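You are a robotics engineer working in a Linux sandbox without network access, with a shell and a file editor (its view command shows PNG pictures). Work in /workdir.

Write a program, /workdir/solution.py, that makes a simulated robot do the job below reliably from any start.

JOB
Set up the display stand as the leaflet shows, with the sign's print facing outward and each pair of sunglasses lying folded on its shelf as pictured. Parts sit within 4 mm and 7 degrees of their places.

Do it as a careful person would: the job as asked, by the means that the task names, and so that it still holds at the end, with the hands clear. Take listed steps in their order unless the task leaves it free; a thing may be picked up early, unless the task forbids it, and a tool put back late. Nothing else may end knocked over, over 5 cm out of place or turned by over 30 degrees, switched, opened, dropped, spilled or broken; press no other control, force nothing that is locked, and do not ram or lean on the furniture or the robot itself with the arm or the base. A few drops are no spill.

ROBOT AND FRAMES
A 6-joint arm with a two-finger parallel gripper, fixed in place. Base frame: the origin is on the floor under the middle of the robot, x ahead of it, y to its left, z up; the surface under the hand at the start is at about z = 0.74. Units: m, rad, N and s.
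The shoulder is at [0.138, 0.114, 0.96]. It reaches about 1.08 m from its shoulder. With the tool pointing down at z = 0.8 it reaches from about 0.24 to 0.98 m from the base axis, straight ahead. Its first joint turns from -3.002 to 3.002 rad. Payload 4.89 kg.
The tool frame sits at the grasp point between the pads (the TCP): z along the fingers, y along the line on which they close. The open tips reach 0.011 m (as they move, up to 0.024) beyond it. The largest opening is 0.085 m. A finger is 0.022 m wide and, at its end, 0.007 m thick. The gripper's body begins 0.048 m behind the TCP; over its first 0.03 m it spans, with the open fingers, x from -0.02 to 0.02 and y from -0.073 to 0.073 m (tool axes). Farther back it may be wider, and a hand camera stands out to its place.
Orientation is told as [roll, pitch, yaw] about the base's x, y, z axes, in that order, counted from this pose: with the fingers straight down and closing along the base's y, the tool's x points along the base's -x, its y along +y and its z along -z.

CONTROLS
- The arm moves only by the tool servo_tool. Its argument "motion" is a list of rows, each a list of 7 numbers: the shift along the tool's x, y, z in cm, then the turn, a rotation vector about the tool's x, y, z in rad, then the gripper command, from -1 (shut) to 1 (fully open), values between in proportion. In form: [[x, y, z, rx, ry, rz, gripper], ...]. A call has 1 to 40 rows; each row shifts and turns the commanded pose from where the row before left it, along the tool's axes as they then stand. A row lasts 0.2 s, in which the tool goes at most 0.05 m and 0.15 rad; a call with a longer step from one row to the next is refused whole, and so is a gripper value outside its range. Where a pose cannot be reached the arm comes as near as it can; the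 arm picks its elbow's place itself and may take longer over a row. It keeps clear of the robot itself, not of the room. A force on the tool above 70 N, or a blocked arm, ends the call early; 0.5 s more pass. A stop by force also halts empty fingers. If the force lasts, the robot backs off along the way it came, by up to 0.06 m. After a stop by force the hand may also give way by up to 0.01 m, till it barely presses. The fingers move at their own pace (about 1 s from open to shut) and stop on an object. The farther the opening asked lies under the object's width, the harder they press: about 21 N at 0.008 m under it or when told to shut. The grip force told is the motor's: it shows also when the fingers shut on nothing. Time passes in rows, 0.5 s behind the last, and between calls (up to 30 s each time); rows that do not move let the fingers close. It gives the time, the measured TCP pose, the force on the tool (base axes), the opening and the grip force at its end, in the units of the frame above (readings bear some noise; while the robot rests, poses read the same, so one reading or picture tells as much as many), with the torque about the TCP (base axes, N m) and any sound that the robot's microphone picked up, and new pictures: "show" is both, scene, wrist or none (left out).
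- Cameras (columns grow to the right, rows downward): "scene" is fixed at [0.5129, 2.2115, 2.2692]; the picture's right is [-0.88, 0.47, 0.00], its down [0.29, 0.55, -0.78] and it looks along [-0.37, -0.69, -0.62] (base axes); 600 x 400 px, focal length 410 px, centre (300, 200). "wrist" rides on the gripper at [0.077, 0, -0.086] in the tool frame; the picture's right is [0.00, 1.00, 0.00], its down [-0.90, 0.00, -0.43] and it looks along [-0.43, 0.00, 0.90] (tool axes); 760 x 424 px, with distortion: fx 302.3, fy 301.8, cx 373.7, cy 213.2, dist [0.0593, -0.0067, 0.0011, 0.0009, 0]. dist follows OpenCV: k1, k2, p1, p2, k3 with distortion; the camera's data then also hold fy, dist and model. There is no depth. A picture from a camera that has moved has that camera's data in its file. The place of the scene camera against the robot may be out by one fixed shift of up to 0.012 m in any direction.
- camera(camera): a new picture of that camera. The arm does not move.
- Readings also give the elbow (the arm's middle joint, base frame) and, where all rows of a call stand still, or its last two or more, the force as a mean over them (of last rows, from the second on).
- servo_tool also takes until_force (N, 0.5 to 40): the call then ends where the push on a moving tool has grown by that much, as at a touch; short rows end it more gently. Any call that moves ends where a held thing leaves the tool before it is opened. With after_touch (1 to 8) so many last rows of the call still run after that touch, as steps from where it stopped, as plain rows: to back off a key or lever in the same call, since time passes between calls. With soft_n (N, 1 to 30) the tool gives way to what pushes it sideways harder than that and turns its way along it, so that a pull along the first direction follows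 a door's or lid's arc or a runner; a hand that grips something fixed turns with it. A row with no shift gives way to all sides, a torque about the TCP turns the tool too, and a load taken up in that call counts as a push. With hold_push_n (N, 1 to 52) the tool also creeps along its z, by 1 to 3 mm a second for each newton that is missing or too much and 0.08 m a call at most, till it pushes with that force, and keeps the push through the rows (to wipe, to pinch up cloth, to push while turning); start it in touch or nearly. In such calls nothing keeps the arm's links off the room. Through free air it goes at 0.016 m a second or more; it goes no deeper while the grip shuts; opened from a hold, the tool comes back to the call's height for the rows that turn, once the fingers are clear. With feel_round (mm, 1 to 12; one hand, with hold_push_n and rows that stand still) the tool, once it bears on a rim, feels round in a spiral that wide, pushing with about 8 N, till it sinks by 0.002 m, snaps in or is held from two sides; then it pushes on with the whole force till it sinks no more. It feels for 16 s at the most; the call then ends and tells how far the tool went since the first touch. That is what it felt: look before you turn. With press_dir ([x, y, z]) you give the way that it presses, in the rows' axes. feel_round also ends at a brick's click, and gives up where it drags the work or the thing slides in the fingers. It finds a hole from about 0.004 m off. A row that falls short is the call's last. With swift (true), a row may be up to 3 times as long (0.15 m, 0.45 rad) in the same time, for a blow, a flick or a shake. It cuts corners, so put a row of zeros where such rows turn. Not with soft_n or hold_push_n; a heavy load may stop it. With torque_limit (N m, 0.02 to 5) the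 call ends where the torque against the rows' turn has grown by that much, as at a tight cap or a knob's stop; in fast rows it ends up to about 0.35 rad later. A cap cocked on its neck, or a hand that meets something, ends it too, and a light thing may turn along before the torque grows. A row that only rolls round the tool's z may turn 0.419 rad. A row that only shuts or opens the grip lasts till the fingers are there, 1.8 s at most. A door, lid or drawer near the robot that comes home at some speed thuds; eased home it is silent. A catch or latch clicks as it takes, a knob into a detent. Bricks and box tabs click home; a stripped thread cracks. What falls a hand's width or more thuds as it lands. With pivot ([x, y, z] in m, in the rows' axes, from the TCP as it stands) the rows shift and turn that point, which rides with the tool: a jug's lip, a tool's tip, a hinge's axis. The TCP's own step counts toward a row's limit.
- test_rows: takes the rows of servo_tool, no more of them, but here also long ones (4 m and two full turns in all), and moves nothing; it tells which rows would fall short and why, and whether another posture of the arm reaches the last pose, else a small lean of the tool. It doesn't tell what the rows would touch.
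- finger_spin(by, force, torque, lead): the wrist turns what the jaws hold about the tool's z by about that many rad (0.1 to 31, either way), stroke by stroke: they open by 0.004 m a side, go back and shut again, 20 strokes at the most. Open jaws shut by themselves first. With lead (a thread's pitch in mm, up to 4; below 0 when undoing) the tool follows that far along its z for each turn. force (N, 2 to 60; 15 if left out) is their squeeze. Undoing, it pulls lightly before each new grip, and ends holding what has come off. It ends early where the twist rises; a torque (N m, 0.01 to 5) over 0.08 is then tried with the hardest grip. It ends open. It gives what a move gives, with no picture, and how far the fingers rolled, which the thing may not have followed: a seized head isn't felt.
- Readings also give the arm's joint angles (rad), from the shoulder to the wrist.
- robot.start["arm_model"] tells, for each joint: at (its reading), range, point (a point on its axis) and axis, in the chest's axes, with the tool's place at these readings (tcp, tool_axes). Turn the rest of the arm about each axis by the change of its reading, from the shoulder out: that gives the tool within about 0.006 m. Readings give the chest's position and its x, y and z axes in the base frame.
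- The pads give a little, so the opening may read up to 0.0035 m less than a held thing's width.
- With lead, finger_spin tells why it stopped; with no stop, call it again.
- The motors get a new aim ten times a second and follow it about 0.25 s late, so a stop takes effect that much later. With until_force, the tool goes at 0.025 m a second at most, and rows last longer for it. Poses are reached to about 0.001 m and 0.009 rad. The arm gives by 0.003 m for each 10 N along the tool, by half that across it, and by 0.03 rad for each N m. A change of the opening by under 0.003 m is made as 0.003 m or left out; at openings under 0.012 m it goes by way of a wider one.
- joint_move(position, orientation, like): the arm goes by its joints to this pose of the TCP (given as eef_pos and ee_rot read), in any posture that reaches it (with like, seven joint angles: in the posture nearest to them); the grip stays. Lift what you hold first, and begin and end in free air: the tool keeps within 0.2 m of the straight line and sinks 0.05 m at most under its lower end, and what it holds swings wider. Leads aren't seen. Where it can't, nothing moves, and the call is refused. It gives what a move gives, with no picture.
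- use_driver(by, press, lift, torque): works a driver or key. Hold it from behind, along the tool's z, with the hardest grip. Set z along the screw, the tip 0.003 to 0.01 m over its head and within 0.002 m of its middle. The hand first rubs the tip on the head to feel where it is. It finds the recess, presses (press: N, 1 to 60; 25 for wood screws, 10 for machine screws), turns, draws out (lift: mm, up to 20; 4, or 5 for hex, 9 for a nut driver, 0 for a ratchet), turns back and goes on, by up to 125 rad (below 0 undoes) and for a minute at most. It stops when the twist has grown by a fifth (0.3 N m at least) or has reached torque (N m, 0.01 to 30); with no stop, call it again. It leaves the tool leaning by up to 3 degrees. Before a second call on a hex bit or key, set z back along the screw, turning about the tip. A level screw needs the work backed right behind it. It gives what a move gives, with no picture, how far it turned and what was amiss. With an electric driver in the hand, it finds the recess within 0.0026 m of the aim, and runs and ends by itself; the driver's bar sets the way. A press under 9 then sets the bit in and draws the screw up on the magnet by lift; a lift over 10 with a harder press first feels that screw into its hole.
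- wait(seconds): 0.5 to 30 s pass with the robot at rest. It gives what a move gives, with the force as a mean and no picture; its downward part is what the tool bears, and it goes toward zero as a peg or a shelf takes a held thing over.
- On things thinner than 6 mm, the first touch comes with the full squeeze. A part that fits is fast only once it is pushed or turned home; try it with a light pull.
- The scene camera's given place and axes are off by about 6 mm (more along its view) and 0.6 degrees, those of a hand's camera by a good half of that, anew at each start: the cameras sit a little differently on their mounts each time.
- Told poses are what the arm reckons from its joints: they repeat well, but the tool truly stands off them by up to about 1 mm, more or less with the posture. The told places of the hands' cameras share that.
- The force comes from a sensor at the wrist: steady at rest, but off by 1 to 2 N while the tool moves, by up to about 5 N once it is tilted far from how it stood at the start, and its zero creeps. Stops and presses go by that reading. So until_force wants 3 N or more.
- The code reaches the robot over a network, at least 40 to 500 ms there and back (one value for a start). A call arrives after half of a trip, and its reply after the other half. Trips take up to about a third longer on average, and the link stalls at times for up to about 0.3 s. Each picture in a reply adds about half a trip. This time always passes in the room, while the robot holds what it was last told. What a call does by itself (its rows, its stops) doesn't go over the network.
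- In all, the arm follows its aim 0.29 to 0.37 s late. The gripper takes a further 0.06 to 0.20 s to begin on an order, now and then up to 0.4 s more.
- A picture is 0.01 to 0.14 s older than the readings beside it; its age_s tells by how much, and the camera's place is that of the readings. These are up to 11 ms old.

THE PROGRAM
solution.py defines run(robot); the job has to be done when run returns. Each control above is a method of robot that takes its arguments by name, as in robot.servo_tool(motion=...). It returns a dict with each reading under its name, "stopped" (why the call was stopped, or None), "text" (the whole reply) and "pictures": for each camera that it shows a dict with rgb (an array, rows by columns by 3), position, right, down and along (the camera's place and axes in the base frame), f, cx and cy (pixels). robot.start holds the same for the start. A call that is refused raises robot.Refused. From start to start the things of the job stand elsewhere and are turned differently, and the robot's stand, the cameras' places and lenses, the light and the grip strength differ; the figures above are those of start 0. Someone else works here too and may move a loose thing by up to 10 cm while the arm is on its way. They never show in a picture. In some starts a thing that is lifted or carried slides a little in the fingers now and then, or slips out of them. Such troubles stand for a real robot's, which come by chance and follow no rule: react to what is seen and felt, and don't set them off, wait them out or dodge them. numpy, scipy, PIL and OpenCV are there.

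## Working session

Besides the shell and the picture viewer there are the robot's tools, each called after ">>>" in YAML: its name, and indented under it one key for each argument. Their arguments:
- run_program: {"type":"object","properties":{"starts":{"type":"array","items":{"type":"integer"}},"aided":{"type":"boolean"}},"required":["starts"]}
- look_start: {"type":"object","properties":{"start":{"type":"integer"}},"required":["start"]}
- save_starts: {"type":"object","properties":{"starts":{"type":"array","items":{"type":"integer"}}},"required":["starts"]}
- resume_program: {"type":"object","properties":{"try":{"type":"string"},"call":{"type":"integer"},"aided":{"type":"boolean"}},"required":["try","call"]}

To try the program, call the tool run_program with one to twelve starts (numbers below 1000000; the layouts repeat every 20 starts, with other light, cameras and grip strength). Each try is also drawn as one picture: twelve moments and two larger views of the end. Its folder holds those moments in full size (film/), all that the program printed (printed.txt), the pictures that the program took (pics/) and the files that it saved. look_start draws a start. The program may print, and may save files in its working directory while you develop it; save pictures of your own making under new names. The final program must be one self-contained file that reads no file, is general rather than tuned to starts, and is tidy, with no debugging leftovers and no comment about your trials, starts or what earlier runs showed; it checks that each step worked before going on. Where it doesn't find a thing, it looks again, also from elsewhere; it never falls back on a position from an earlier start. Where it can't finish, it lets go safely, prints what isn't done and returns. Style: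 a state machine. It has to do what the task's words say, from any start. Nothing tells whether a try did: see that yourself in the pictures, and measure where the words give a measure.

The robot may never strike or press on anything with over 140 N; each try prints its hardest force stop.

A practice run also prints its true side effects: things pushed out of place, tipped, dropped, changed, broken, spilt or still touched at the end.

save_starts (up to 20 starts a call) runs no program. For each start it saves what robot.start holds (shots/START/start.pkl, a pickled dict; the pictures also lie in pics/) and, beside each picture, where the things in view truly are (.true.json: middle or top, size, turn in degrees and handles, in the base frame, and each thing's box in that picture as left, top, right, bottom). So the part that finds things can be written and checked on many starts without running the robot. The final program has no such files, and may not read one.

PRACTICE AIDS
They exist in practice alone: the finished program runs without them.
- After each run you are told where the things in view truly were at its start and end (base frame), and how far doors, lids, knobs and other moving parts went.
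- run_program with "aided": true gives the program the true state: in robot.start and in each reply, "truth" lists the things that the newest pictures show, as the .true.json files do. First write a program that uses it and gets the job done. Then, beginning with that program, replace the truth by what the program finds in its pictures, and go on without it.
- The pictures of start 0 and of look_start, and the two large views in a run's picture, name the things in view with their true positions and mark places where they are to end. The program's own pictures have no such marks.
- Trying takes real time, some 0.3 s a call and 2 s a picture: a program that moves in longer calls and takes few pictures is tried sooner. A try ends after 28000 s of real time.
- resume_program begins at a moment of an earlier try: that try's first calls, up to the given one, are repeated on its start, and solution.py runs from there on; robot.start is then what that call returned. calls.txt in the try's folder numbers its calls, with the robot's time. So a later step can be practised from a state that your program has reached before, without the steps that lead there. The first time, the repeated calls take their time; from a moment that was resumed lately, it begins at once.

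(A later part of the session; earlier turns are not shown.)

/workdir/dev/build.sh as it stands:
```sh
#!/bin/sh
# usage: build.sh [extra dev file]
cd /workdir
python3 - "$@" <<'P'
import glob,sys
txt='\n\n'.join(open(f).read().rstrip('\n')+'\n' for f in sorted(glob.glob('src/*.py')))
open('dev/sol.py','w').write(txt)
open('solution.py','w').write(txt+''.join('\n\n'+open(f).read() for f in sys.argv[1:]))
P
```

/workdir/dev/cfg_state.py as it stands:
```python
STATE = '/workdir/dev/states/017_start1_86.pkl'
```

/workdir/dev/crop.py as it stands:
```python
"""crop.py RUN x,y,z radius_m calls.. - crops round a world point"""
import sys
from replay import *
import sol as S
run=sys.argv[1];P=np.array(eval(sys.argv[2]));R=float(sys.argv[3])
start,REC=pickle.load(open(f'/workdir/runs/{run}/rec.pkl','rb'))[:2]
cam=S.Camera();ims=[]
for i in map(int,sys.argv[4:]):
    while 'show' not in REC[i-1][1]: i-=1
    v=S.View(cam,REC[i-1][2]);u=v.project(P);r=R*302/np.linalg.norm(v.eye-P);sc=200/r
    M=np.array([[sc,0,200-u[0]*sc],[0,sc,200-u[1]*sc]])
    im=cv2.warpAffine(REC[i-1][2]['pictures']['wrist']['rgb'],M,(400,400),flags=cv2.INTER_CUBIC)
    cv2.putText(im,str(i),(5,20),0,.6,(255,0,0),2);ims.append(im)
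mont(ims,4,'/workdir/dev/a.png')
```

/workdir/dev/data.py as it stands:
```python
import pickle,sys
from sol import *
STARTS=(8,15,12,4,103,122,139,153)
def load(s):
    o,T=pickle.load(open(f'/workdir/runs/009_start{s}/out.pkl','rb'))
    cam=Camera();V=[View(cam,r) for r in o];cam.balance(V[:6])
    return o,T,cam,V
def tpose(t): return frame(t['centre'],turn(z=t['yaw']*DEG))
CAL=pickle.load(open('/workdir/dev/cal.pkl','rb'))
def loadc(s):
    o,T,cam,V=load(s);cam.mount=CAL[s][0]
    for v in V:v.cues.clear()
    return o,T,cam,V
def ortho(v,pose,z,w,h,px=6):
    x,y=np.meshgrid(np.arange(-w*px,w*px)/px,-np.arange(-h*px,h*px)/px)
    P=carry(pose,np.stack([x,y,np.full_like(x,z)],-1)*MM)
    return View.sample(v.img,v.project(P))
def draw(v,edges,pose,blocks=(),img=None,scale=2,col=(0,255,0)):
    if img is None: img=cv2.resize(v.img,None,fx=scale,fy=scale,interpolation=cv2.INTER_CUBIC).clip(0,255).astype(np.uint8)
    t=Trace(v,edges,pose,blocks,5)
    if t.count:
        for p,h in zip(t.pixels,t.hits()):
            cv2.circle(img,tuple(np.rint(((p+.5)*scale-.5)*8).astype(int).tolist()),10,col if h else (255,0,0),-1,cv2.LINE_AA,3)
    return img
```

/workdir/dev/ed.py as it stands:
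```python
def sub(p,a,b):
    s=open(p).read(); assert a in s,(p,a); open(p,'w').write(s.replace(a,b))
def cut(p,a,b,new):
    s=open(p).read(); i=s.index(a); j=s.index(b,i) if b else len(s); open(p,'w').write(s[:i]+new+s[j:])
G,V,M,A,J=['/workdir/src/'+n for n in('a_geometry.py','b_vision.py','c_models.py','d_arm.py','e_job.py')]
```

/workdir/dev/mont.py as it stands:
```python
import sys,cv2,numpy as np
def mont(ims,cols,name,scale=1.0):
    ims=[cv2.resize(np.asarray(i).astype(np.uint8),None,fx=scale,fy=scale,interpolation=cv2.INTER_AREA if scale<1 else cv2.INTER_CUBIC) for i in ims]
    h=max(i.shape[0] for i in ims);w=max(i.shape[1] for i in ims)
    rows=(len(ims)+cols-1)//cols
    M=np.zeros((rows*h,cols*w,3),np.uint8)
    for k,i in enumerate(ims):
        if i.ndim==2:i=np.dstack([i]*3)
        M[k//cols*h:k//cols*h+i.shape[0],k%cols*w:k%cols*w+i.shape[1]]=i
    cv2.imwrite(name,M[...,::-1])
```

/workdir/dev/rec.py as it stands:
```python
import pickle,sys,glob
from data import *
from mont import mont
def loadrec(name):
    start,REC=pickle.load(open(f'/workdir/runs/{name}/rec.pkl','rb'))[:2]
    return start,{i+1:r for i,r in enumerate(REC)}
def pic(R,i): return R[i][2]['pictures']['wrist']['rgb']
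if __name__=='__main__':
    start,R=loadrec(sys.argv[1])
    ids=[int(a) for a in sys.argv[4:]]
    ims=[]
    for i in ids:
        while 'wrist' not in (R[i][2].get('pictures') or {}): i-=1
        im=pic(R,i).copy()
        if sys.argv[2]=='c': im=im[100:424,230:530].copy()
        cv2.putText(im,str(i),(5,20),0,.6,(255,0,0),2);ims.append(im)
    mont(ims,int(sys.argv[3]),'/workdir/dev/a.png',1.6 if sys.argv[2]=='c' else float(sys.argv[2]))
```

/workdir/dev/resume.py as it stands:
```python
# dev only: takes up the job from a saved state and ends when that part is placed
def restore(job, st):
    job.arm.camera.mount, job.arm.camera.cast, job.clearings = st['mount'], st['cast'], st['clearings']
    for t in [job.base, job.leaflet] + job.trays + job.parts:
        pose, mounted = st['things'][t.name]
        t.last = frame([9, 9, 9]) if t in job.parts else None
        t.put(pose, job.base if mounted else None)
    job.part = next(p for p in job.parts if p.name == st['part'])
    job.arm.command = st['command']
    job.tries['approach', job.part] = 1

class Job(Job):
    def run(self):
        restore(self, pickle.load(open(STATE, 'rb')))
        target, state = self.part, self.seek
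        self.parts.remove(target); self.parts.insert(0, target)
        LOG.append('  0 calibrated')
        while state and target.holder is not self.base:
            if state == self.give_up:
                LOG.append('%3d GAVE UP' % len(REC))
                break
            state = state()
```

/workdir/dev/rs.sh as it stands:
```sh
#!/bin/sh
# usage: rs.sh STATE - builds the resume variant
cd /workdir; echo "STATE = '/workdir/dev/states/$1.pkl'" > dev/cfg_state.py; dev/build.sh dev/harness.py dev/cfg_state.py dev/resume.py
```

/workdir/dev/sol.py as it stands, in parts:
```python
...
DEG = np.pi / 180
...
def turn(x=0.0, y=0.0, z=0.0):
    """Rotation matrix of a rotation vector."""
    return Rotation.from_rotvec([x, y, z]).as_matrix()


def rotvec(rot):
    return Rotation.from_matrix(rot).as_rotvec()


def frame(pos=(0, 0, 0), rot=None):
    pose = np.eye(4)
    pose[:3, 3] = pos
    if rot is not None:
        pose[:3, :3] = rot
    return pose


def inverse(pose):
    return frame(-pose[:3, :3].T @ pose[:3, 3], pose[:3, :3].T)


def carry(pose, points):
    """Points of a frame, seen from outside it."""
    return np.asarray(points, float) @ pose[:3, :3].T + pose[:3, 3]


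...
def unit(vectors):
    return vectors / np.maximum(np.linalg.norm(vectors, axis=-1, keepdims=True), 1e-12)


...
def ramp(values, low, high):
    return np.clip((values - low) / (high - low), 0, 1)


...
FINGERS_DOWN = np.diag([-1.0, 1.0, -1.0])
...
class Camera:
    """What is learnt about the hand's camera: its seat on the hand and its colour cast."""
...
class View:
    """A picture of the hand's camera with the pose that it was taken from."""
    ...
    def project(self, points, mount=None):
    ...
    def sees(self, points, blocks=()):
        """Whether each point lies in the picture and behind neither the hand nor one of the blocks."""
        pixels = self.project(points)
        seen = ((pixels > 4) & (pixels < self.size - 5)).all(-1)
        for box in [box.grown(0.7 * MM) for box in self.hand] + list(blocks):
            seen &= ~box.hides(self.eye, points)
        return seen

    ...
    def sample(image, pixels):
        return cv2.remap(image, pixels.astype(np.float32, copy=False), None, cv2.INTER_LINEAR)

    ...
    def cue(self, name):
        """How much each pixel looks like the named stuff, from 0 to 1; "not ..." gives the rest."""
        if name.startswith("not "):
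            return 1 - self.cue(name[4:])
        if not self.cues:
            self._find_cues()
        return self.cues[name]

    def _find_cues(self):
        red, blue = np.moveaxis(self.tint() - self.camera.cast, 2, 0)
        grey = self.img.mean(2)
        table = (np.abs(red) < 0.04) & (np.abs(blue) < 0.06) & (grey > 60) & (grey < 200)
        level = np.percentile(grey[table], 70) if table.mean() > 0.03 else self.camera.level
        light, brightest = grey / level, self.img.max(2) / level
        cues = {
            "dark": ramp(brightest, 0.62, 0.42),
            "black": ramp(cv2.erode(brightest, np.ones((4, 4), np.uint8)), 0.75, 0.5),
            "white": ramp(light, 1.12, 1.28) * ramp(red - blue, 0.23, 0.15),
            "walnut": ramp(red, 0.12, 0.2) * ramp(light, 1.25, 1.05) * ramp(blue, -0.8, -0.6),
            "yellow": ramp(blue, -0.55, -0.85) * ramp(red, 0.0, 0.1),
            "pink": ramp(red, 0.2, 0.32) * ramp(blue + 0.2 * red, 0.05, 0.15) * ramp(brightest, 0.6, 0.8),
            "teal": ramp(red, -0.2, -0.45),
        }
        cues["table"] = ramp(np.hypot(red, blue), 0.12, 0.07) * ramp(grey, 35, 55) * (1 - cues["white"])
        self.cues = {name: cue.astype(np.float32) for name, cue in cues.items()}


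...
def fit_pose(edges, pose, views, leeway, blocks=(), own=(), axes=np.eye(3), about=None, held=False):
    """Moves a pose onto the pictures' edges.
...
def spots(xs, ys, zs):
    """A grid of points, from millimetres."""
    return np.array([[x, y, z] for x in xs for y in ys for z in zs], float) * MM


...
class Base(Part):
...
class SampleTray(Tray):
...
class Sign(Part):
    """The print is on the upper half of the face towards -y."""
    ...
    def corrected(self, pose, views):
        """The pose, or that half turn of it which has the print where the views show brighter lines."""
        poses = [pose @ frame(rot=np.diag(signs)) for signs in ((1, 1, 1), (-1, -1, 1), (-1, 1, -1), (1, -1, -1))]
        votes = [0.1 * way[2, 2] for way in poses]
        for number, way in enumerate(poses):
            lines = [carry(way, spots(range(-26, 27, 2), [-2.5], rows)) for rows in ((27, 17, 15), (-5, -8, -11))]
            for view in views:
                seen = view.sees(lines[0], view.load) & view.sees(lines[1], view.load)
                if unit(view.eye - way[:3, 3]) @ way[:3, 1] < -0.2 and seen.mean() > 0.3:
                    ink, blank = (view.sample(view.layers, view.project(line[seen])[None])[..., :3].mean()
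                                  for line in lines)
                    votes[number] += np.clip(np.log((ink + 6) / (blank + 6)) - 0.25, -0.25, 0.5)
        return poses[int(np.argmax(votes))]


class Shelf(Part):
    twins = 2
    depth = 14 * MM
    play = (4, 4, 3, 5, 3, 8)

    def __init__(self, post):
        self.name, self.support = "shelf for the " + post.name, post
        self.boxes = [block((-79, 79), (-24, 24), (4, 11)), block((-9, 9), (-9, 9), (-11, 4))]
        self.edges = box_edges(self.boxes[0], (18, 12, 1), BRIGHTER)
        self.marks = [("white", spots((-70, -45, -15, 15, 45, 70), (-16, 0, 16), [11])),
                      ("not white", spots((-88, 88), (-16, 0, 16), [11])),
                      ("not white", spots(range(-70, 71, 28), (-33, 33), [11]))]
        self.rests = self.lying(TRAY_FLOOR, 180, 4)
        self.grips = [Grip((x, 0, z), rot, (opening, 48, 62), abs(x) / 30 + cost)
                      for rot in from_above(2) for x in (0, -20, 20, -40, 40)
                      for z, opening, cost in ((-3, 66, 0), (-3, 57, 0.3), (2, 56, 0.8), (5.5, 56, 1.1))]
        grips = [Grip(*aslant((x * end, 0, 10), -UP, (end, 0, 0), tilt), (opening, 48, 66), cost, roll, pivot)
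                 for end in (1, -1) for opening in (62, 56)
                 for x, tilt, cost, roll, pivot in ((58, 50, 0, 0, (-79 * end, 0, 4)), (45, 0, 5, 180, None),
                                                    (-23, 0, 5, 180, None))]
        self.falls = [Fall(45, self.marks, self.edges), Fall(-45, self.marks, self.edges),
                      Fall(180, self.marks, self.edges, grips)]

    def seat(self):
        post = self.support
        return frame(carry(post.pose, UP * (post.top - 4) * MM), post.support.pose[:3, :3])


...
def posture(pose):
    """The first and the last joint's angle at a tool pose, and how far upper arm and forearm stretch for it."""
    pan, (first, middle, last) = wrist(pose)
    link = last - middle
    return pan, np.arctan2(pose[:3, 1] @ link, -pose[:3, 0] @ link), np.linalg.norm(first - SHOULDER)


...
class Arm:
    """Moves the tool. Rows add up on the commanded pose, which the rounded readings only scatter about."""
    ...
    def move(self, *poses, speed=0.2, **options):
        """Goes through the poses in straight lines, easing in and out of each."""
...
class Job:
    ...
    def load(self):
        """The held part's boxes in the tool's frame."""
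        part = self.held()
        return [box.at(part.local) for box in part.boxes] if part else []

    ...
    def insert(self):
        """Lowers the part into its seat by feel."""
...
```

```bash
cd /workdir && cut -c1-150 runs/018_start1/log.txt; dev/rs.sh 017_start1_224
```

```text
  0 calibrated
 10 found      medium po q0.90 s0.60 at [ 0.704  -0.0591  0.7699] yaw 135.5 E[ 1.3 -0.  -0.1] 8 t90 merit 0.69 slant 90
 10 plan       medium po 0 2.6
 13 near       medium po q1.00 s0.46 d[ 0.7  0.9 -0.1] r[ 0.5 -0.4  0.3] E[ 1.4 -0.2  1.1] 8 t90 
 15 near       medium po q0.75 s0.59 d[-0.6 -0.7  0.1] r[ 0.2 -1.3  0.2] E[ 1.4 -0.1  0.2] 8 t90 
 17 between    medium po q0.66 s1.00 d[-0.2  0.2  0.4] r[-0.4  0.2 -0.7] E[1.7 0.3 0.2] 7 t90 
 18 gripped    medium po (0.0122, 32.8, [-2.1, 0.8, -0.2])
 20 landing    medium po (array([ 0.061, -0.602,  0.782]), 0, 1)
 23 landed     medium po (np.float64(-0.2), [-0.9, 0.8, 0.0])
 35 found      medium po q0.90 s1.00 at [ 0.0605 -0.6024  0.7826] yaw -11.4 E[0.4 0.7 0.6] 7 t180 merit 0.63 slant 0
 35 plan       medium po None 0.1
 37 !! None REACH
 38 near       medium po q1.00 s0.58 d[ 0.1 -0.2 -0.3] r[ 0.   0.  -5.8] E[0.4 0.5 0.3] 1 t180 
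 40 near       medium po q0.98 s0.71 d[ 0.2 -0.3 -0.6] r[0.  0.  0.8] E[ 0.7  0.3 -0.3] 2 t180 
 42 between    medium po q0.99 s0.71 d[-0.1  0.2  0.4] r[ 0.   0.  -0.4] E[0.5 0.5 0.2] 1 t180 
 43 gripped    medium po (0.0122, 32.7, [-1.1, -0.3, 0.6])
 46 held       medium po q1.00 s0.44 d[-0.4  0.2  0. ] r[ 0.1 -0.2  0.1] E[ 0.3  0.2 -0.1] -1 t180 
 48 held       medium po q1.00 s0.46 d[-0.5  0.3  0.2] r[ 0.  -0.2  0.1] E[ 0.2 -0.  -0.9] 0 t179 
 48 stand      base     q0.96 s0.45 d[ 0.2 -0.  -0.2] r[0. 0. 0.] E[ 0.2 -0.8 -0.4] 0 t0 
 50 touch      medium po q1.00 s0.46 d[ 0.2  0.  -0.1] r[ 0.   0.3 -0.1] E[ 0.2  0.6 -1. ] 0 t179 
 50 stand      base     q0.91 s0.43 d[ 0.1  0.  -0. ] r[0.  0.  0.1] E[ 0.2 -0.9 -0.5] 0 t0 
 53 down       medium po (np.float64(17.3), [-0.8, -0.3, -0.6], True)
 54 down       medium po (np.float64(-0.3), [-0.2, -0.7, 1.2], True)
 57 stand      base     q0.99 s0.41 d[ 0.6 -0.3 -0.1] r[ 0.  0. -0.] E[ 0.1 -0.4 -0.6] 0 t0 
 57 placed     medium po q1.00 s0.75 d[-0.1  0.1  0.3] r[-0.2  0.3  0.7] E[-0.1  0.3  0.2] -0 t180 
```

>>> resume_program:
  try: "017_start1"
  call: 224
  aided: true

```text
start 1: the program ran to its end; ended at 727 s after 77 calls; force stops 0; side effects: none; picture: runs/019_start1/film.png
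truly, at the start (base frame, m): walnut display base middle [0.521, -0.223, 0.754], turned 126.0 degrees; short brass post middle [0.734, 0.069, 0.77], turned -134.0 degrees; white display shelf middle [0.647, -0.02, 0.756], turned -134.0 degrees; yellow sunglasses middle [0.363, -0.536, 0.763], turned -145.0 degrees; medium brass post middle [0.794, 0.011, 0.787], turned -134.0 degrees; white display shelf middle [0.707, -0.078, 0.756], turned -134.0 degrees; teal sunglasses middle [0.317, -0.469, 0.765], turned -145.0 degrees; tall brass post middle [0.853, -0.046, 0.805], turned -134.0 degrees; white display shelf middle [0.766, -0.136, 0.756], turned -134.0 degrees; pink sunglasses middle [0.268, -0.4, 0.763], turned -145.0 degrees; black name sign middle [0.216, -0.538, 0.776], turned 125.0 degrees; post tray middle [0.727, -0.057, 0.751], turned -134.0 degrees; display leaflet middle [0.693, -0.513, 0.873], turned -137.0 degrees
truly, at the end (base frame, m): walnut display base middle [0.52, -0.223, 0.754], turned 126.0 degrees; white display shelf middle [0.647, -0.02, 0.756], turned -134.0 degrees; yellow sunglasses middle [0.363, -0.536, 0.763], turned -145.0 degrees; white display shelf middle [0.706, -0.078, 0.756], turned -134.0 degrees; teal sunglasses middle [0.329, -0.475, 0.765], turned -130.0 degrees; tall brass post middle [0.507, -0.302, 0.808], turned -144.0 degrees; white display shelf middle [0.766, -0.136, 0.756], turned -134.0 degrees; pink sunglasses middle [0.267, -0.393, 0.763], turned -147.0 degrees; black name sign middle [0.059, -0.604, 0.742], turned 80.0 degrees; sample tray middle [0.292, -0.486, 0.749], turned -145.0 degrees
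truly, parts that move: brown sample box right side turns from 90 (shut) to 0 (open) degrees: 0 at the start, 0 to 0 on the way, 0 at the end; brown sample box back wall turns from 90 (shut) to 0 (open) degrees: -0 at the start, -0 to -0 on the way, -0 at the end; brown sample box right lid wing turns from 90 (shut) to 0 (open) degrees: 0 at the start, 0 to 0 on the way, 0 at the end; brown sample box lid turns from 90 (shut) to 0 (open) degrees: 0 at the start, 0 to 0 on the way, 0 at the end; pink sunglasses inner arm turns from 0 (shut) to 86 (open) degrees: -0 at the start, -0 to -0 on the way, -0 at the end; teal sunglasses inner arm turns from 0 (shut) to 86 (open) degrees: -0 at the start, -0 to -0 on the way, -0 at the end; teal sunglasses outer arm turns from 0 (shut) to 86 (open) degrees: -0 at the start, -0 to -0 on the way, -0 at the end; yellow sunglasses inner arm turns from 0 (shut) to 86 (open) degrees: -0 at the start, -0 to -0 on the way, -0 at the end
```

```bash
cd /workdir && cut -c1-150 runs/019_start1/log.txt; python3 - <<'E'
import sys; sys.path.insert(0,'dev')
from rec import *
s,R=loadrec('018_start1')
for i in (35,36,37): print(R[i][2]['eef_pos'],R[i][2]['ee_rot'],R[i][2]['joint angles'],len(R[i][1]['motion']))
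print([l for l in R[37][2]['text'].split('\n') if 'reach' in l])
E
```

```text
  0 calibrated
 10 found      sign     q0.95 s0.84 at [ 0.2464 -0.4854  0.7495] yaw 87.2 E[0.7 0.5 0.4] 0 t87 merit 0.66 slant 86
 10 plan       sign     90 7.0
 13 near       sign     q0.79 s0.78 d[-0.5 -0.8  0.5] r[-0.3  4.   0.5] E[-0.1  1.  -0.1] 1 t87 
 15 near       sign     q0.84 s0.82 d[ 0.4  0.7 -0.8] r[179.8  -7.7   0. ] E[-0.6 -0.2  0.3] -180 t87 
 15 plan       sign     -90 6.4
 18 near       sign     q1.00 s0.63 d[ 0.8 -0.2 -1. ] r[179.8  -9.4   0. ] E[ 0.5 -0.8  1.1] -0 t87 
 18 plan       sign     90 6.9
 21 near       sign     q0.70 s0.78 d[-0.6 -0.2  1.7] r[-179.8    8.7   -0. ] E[-0.2 -1.   0.5] -179 t87 
 21 plan       sign     -90 6.4
 24 near       sign     q1.00 s0.63 d[ 0.4  0.3 -1.7] r[179.8  -8.8   0. ] E[ 0.5 -0.7  0.9] -0 t87 
 24 plan       sign     90 6.9
 27 near       sign     q0.70 s0.78 d[-0.5  0.   0.7] r[-179.8    8.8   -0. ] E[-0.5 -0.   0.4] -179 t87 
 27 plan       sign     -90 6.3
 30 near       sign     q1.00 s0.65 d[ 0.5 -0.2 -0.8] r[179.8  -8.8   0. ] E[ 0.3 -0.8  0.9] -0 t87 
 30 plan       sign     90 6.8
 33 near       sign     q0.70 s0.78 d[-0.7 -0.1  1.4] r[-179.8    9.    -0. ] E[-0.2 -0.6  0.3] -179 t87 
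 33 plan       sign     -90 6.3
 36 near       sign     q1.00 s0.65 d[ 0.8  0.4 -1.1] r[179.8  -8.9   0. ] E[ 0.7 -0.5  1. ] -0 t87 
 36 plan       sign     90 7.0
 39 near       sign     q0.68 s0.78 d[-0.7 -0.2  0.9] r[-179.8    9.3   -0. ] E[-0.4 -0.4  0.3] -180 t87 
 39 plan       sign     -90 6.3
 42 near       sign     q1.00 s0.65 d[ 0.8  0.2 -1. ] r[179.8  -9.3   0. ] E[ 0.7 -0.6  1.1] -0 t87 
 42 plan       sign     90 7.1
 45 near       sign     q0.68 s0.78 d[-0.8  0.2  0.5] r[-179.8    9.5   -0. ] E[-0.9  0.1  0.3] -180 t87 
 45 plan       sign     -90 6.4
 48 near       sign     q1.00 s0.63 d[ 0.8 -0.4 -0.5] r[179.8  -9.4   0. ] E[ 0.5 -0.6  1.1] -0 t87 
 48 plan       sign     90 7.0
 51 near       sign     q0.79 s0.80 d[-0.9 -1.3  1.5] r[-176.7    7.9   -0.3] E[ 0.8 -0.9  0.3] -179 t87 
 51 plan       sign     -90 6.9
 54 near       sign     q1.00 s0.67 d[ 1.1  1.4 -0.9] r[176.7  -7.8   0.3] E[0.6 0.  1.4] -0 t87 
 54 plan       sign     90 7.0
 56 near       sign     q1.00 s0.65 d[-0.2 -0.3 -0.5] r[-0.  -0.  -0.2] E[ 0.4 -0.5  1.2] -0 t87 
 58 near       sign     q0.98 s0.70 d[-0.2  0.  -0.1] r[-0.  -0.   0.1] E[ 0.4 -0.6  1. ] -0 t87 
 60 between    sign     q0.88 s0.70 d[ 0.1 -0.2 -0.1] r[-0. -0.  0.] E[ 0.2 -0.7  1.1] -0 t87 
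 61 gripped    sign     (0.0621, 32.1, [-0.5, -0.7, 0.0])
 63 landing    sign     (array([ 0.061, -0.602,  0.742]), 90, 1)
 65 landed     sign     (np.float64(0.9), [-0.5, -0.8, 0.9])
 77 found      sign     q0.81 s1.00 at [ 0.06   -0.6033  0.7426] yaw 80.2 E[0.9 0.6 0.9] 0 t90 merit 0.55 slant 90
 77 GAVE UP
[0.1072, -0.5898, 0.9746] [0.003, 0.061, -2.866] [-1.744, 0.278, 0.0, 1.688, 1.943, 1.515, 1.122] 1
[0.1072, -0.5898, 0.9746] [0.003, 0.061, -2.866] [-1.744, 0.278, 0.0, 1.688, 1.943, 1.515, 1.122] 1
[0.0012, -0.5911, 0.9268] [0.003, -0.002, -1.77] [-1.899, 0.328, 0.0, 1.758, 2.087, 1.567, -0.129] 16
["out of reach, approached as far as the arm can: row 15 (row 15: the arm would meet the robot's body; short by 0.013 m and 0.0 rad)"]
```

```bash
cd /workdir && python3 dev/crop.py 019_start1 0.246,-0.485,0.75 0.06 13 15 18 77 && cp dev/a.png dev/b.png && python3 dev/crop.py 017_start1 0.216,-0.538,0.776 0.06 5 7 213 215 && python3 -c "
import cv2,numpy as np
cv2.imwrite('/workdir/dev/a.png',np.vstack([cv2.imread('/workdir/dev/b.png'),cv2.imread('/workdir/dev/a.png')]))"
cat > /tmp/probe.py <<'E'
def run(robot):
    arm = Arm(robot)
    arm.travel = None
    arm.move(frame([0.3, -0.5, 1.1], turn(z=-1.0) @ FINGERS_DOWN))
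    for z in (0.78, 0.93, 1.1):
        for r in (0.4, 0.6, 0.8):
            out = []
            for h in list(range(-70, -121, -5)):
                p = frame(turn(z=h * DEG) @ [r, 0, z], turn(z=h * DEG) @ FINGERS_DOWN)
                s = inverse(arm.aim) @ p
                t = robot.test_rows(motion=[[*(s[:3, 3] * 100).tolist(), *rotvec(s[:3, :3]).tolist(), 1]])['text']
                out.append('%d(%.2f):%s' % (h, posture(p)[0], 'B' if 'body' in t else 'x' if 'short by' in t else '.'))
            LOGS.append('%s %s %s' % (z, r, ' '.join(out)))
    LOGS.append(t)
    open('log.txt', 'w').write('\n'.join(LOGS))
LOGS = []
E
dev/build.sh /tmp/probe.py
```

```text
(no output)
```

View /workdir/dev/a.png

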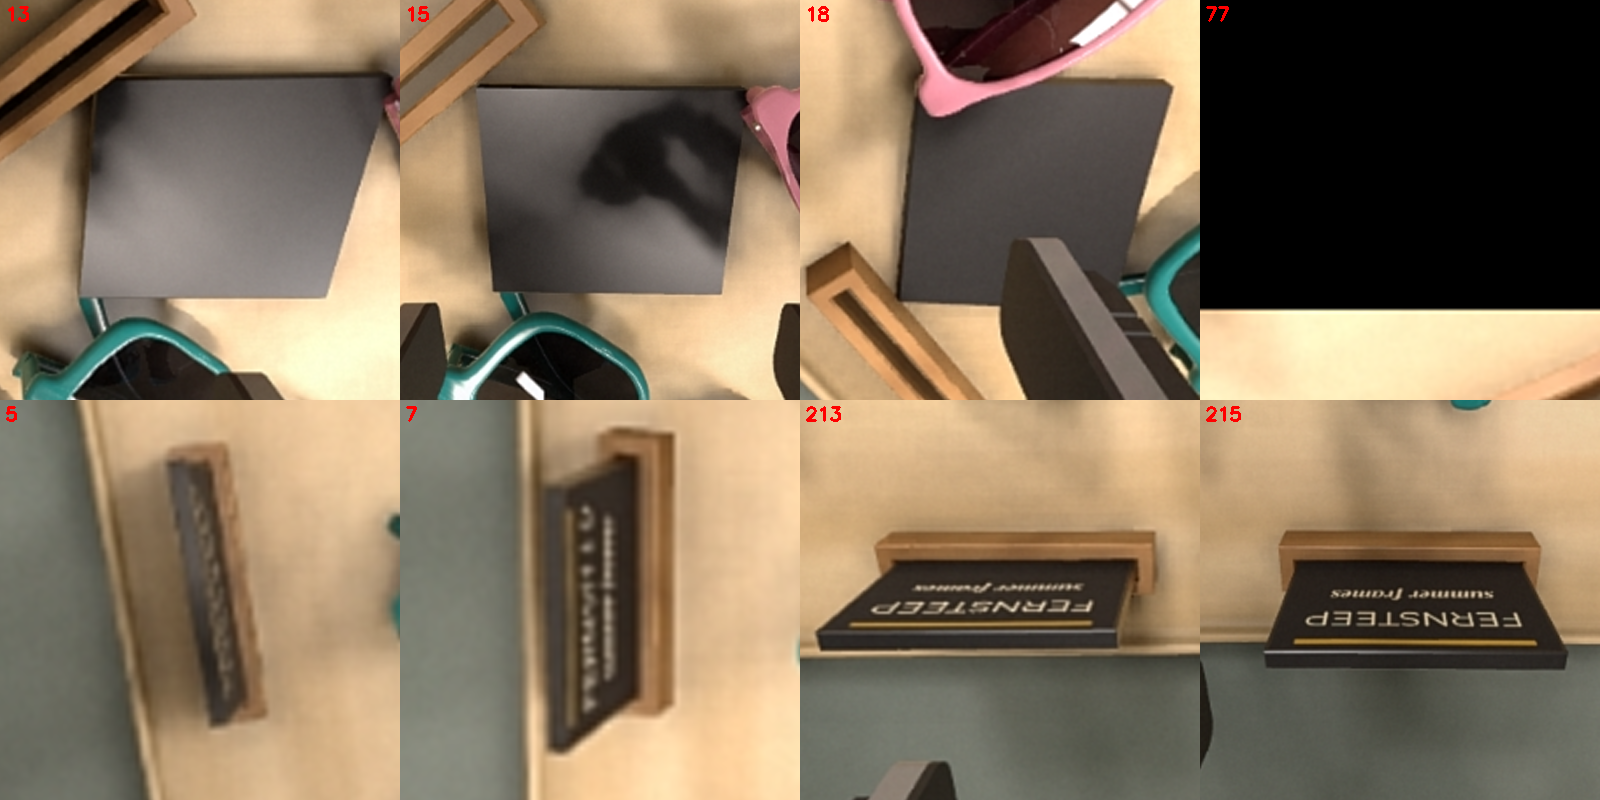

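>>> run_program:
  starts: [1]
  aided: true

```text
start 1: the program ran to its end; ended at 27 s after 100 calls; force stops 0; side effects: none; picture: runs/020_start1/film.png
truly, at the start (base frame, m): walnut display base middle [0.521, -0.223, 0.754], turned 126.0 degrees; short brass post middle [0.734, 0.069, 0.77], turned -134.0 degrees; white display shelf middle [0.647, -0.02, 0.756], turned -134.0 degrees; yellow sunglasses middle [0.363, -0.536, 0.763], turned -145.0 degrees; medium brass post middle [0.794, 0.011, 0.787], turned -134.0 degrees; white display shelf middle [0.707, -0.078, 0.756], turned -134.0 degrees; teal sunglasses middle [0.317, -0.469, 0.765], turned -145.0 degrees; tall brass post middle [0.853, -0.046, 0.805], turned -134.0 degrees; white display shelf middle [0.766, -0.136, 0.756], turned -134.0 degrees; pink sunglasses middle [0.268, -0.4, 0.763], turned -145.0 degrees; black name sign middle [0.216, -0.538, 0.776], turned 125.0 degrees; post tray middle [0.727, -0.057, 0.751], turned -134.0 degrees; display leaflet middle [0.693, -0.513, 0.873], turned -137.0 degrees
truly, at the end (base frame, m): walnut display base middle [0.521, -0.223, 0.754], turned 126.0 degrees; white display shelf middle [0.647, -0.02, 0.756], turned -134.0 degrees; yellow sunglasses middle [0.363, -0.536, 0.763], turned -145.0 degrees; medium brass post middle [0.794, 0.011, 0.787], turned -134.0 degrees; white display shelf middle [0.707, -0.078, 0.756], turned -134.0 degrees; teal sunglasses middle [0.317, -0.469, 0.765], turned -145.0 degrees; tall brass post middle [0.853, -0.046, 0.805], turned -134.0 degrees; white display shelf middle [0.766, -0.136, 0.756], turned -134.0 degrees; pink sunglasses middle [0.268, -0.4, 0.763],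 turned -145.0 degrees; black name sign middle [0.216, -0.538, 0.776], turned 125.0 degrees; teal sunglasses inner arm middle [0.328, -0.473, 0.752], turned to -0.0 degrees (shut 0.0, open 86.0); sample tray middle [0.292, -0.486, 0.749], turned -145.0 degrees; pink sunglasses inner arm middle [0.277, -0.406, 0.752], turned to -0.0 degrees (shut 0.0, open 86.0)
truly, parts that move: yellow sunglasses outer arm turns from 0 (shut) to 86 (open) degrees: 0.7 at the start, 0.7 to 0.7 on the way, 0.7 at the end; teal sunglasses inner arm turns from 0 (shut) to 86 (open) degrees: -0 at the start, -0 to -0 on the way, -0 at the end; pink sunglasses inner arm turns from 0 (shut) to 86 (open) degrees: -0 at the start, -0 to -0 on the way, -0 at the end
```

```bash
cd /workdir && cat runs/020_start1/log.txt | cut -c1-200; cat > /tmp/e6.py <<'E'
import sys; sys.path.insert(0,'dev')
from ed import *
sub(V,'''            "teal": ramp(red, -0.2, -0.45),
''','''            "teal": ramp(red, -0.2, -0.45),
            "print": ramp(cv2.morphologyEx(np.log(grey + 10), cv2.MORPH_TOPHAT, np.ones((9, 9), np.uint8)), 0.1, 0.4),
''')
cut(M,'''        """The pose, or that half turn''','class Shelf','''        """The pose, or that half turn of it which has the print where the views show fine bright lines."""
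        poses = [pose @ frame(rot=np.diag(signs)) for signs in ((1, 1, 1), (-1, -1, 1), (-1, 1, -1), (1, -1, -1))]
        votes = [0.05 * way[2, 2] + 0.02 * (way is poses[0]) for way in poses]
        for number, way in enumerate(poses):
            lines = [carry(way, spots(range(-26, 27, 2), [-2.5], rows)) for rows in ((19, 17, 15), (-4, -6, -8))]
            for view in views:
                seen = view.sees(lines[0], view.load) & view.sees(lines[1], view.load)
                if unit(view.eye - way[:3, 3]) @ way[:3, 1] < -0.2 and seen.mean() > 0.3:
                    ink, blank = (view.sample(view.cue("print"), view.project(line[seen])[None]).mean()
                                  for line in lines)
                    votes[number] += np.clip(ink - blank - 0.2, -0.2, 0.4)
        return poses[int(np.argmax(votes))]


''')
E
python3 /tmp/e6.py; dev/build.sh dev/harness.py; cat > dev/t_print.py <<'E'
import sys,pickle,numpy as np
import sol as S
from sol import *
for run in sys.argv[1:]:
    start,REC=pickle.load(open(f'/workdir/runs/{run}/rec.pkl','rb'))[:2]
    cam=Camera();sign=Sign(Base(),SampleTray());F=[];B=[]
    for i,(n,k,r) in enumerate(REC):
        t=[t for t in r.get('truth') or [] if 'sign' in t['name']]
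        if 'show' not in k or not t: continue
        t=t[0];v=View(cam,r)
        pose=frame(t['centre'],turn(z=t['yaw']*DEG)@turn(x=t['tilt']*DEG))
        f=fit_pose(sign.edges,pose,[v],(3,3,3,1,1,1))
        if f.quality<.6: continue
        pose=f.pose
        for number,signs in enumerate(((1, 1, 1), (-1, -1, 1), (-1, 1, -1), (1, -1, -1))):
            way=pose@frame(rot=np.diag(signs))
            if t['tilt']<20 and number>1: continue
            lines = [carry(way, spots(range(-26, 27, 2), [-2.5], rows)) for rows in ((19, 17, 15), (-4, -6, -8))]
            seen = v.sees(lines[0]) & v.sees(lines[1]);c=unit(v.eye - way[:3, 3]) @ way[:3, 1]
            if c < -0.2 and seen.mean() > 0.3 and (i<125 or t['tilt']>20):
                ink, blank = (v.sample(v.cue("print"), v.project(line[seen])[None]).mean() for line in lines)
                (F if number==0 else B).append(int(100*(ink-blank)))
    print(run,'front',F,'back',B);del REC
E
python3 dev/t_print.py 015_start13 015_start14 015_start16 015_start17 015_start19 015_start30 016_start11 016_start18 019_start1
```

```text
0.78 0.4 -70(-1.73):. -75(-1.81):. -80(-1.89):B -85(-1.98):B -90(-2.06):B -95(-2.14):B -100(-2.22):B -105(-2.30):B -110(-2.37):B -115(-2.45):B -120(-2.53):B
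0.78 0.6 -70(-1.55):. -75(-1.64):. -80(-1.72):. -85(-1.81):. -90(-1.89):. -95(-1.98):B -100(-2.06):B -105(-2.14):B -110(-2.23):B -115(-2.31):B -120(-2.39):B
0.78 0.8 -70(-1.47):. -75(-1.55):. -80(-1.64):. -85(-1.73):. -90(-1.81):. -95(-1.90):. -100(-1.98):. -105(-2.07):. -110(-2.15):B -115(-2.24):B -120(-2.32):B
0.93 0.4 -70(-1.73):. -75(-1.81):. -80(-1.89):B -85(-1.98):B -90(-2.06):B -95(-2.14):B -100(-2.22):B -105(-2.30):B -110(-2.37):B -115(-2.45):B -120(-2.53):B
0.93 0.6 -70(-1.55):. -75(-1.64):. -80(-1.72):. -85(-1.81):. -90(-1.89):. -95(-1.98):B -100(-2.06):B -105(-2.14):B -110(-2.23):B -115(-2.31):B -120(-2.39):B
0.93 0.8 -70(-1.47):. -75(-1.55):. -80(-1.64):. -85(-1.73):. -90(-1.81):. -95(-1.90):. -100(-1.98):. -105(-2.07):B -110(-2.15):B -115(-2.24):B -120(-2.32):B
1.1 0.4 -70(-1.73):. -75(-1.81):. -80(-1.89):B -85(-1.98):B -90(-2.06):B -95(-2.14):B -100(-2.22):B -105(-2.30):B -110(-2.37):B -115(-2.45):B -120(-2.53):B
1.1 0.6 -70(-1.55):. -75(-1.64):. -80(-1.72):. -85(-1.81):. -90(-1.89):. -95(-1.98):B -100(-2.06):B -105(-2.14):B -110(-2.23):B -115(-2.31):B -120(-2.39):B
1.1 0.8 -70(-1.47):. -75(-1.55):. -80(-1.64):. -85(-1.73):. -90(-1.81):. -95(-1.90):. -100(-1.98):. -105(-2.07):B -110(-2.15):B -115(-2.24):B -120(-2.32):B
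would fall short: row 1 (row 1: the arm would meet the robot's body; short by 0.371 m and 0.559 rad; another posture of the arm reaches the last pose)
015_start13 front [1, 81, 92, 90, 77, 66, 66, 65, 65, 89] back []
015_start14 front [43, 71, 30, 92, 75, 65, 71, 70, 69, 88] back []
015_start16 front [77, -5, 78, 93, 51, 58, 51, 89, 82, 70, 69, 69, 69, 87] back []
015_start17 front [-24, 86, 93] back [0, 0, 0, 0, 0, 0, 0]
015_start19 front [79, 69, 31, -15, 54] back []
015_start30 front [-6, 69, 94, 95, 78, 72, 78, 67, 69, 88] back []
016_start11 front [10, 35, 75, 92, 57, 53, 93, 72, 28, 74, 72, 73, 89] back []
016_start18 front [-20, 88, 93, 10, 80, -20, 68, 71, 71, 89] back []
019_start1 front [] back [0, 0, 0, 0, 0, 0, 0, 0, 0, 0, 0, 0, 0, 0, 0, 0, 0, 0, 0, 0, 0, 0, 0, 0, 0, 0, 0, 0, 0, 0, 0, 0, 0, 0, 0, 0, 0, 0, 0, 0, 0, 0, 0, 0, 0, 0, 0, 0]
```

```bash
cd /workdir && ls && wc -l src/* && ls runs | tail -30
```

```text
dev
pics
runs
shots
solution.py
src
src_v015
start0
  151 src/a_geometry.py
  385 src/b_vision.py
  409 src/c_models.py
  121 src/d_arm.py
  643 src/e_job.py
 1709 total
010_start1
011_start1
011_start8
012_start0
012_start1
012_start2
012_start3
013_start2
013_start3
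013_start5
013_start6
013_start7
013_start9
014_start10
014_start2
014_start3
015_start11
015_start13
015_start14
015_start16
015_start17
015_start18
015_start19
015_start30
016_start11
016_start18
017_start1
018_start1
019_start1
020_start1
```

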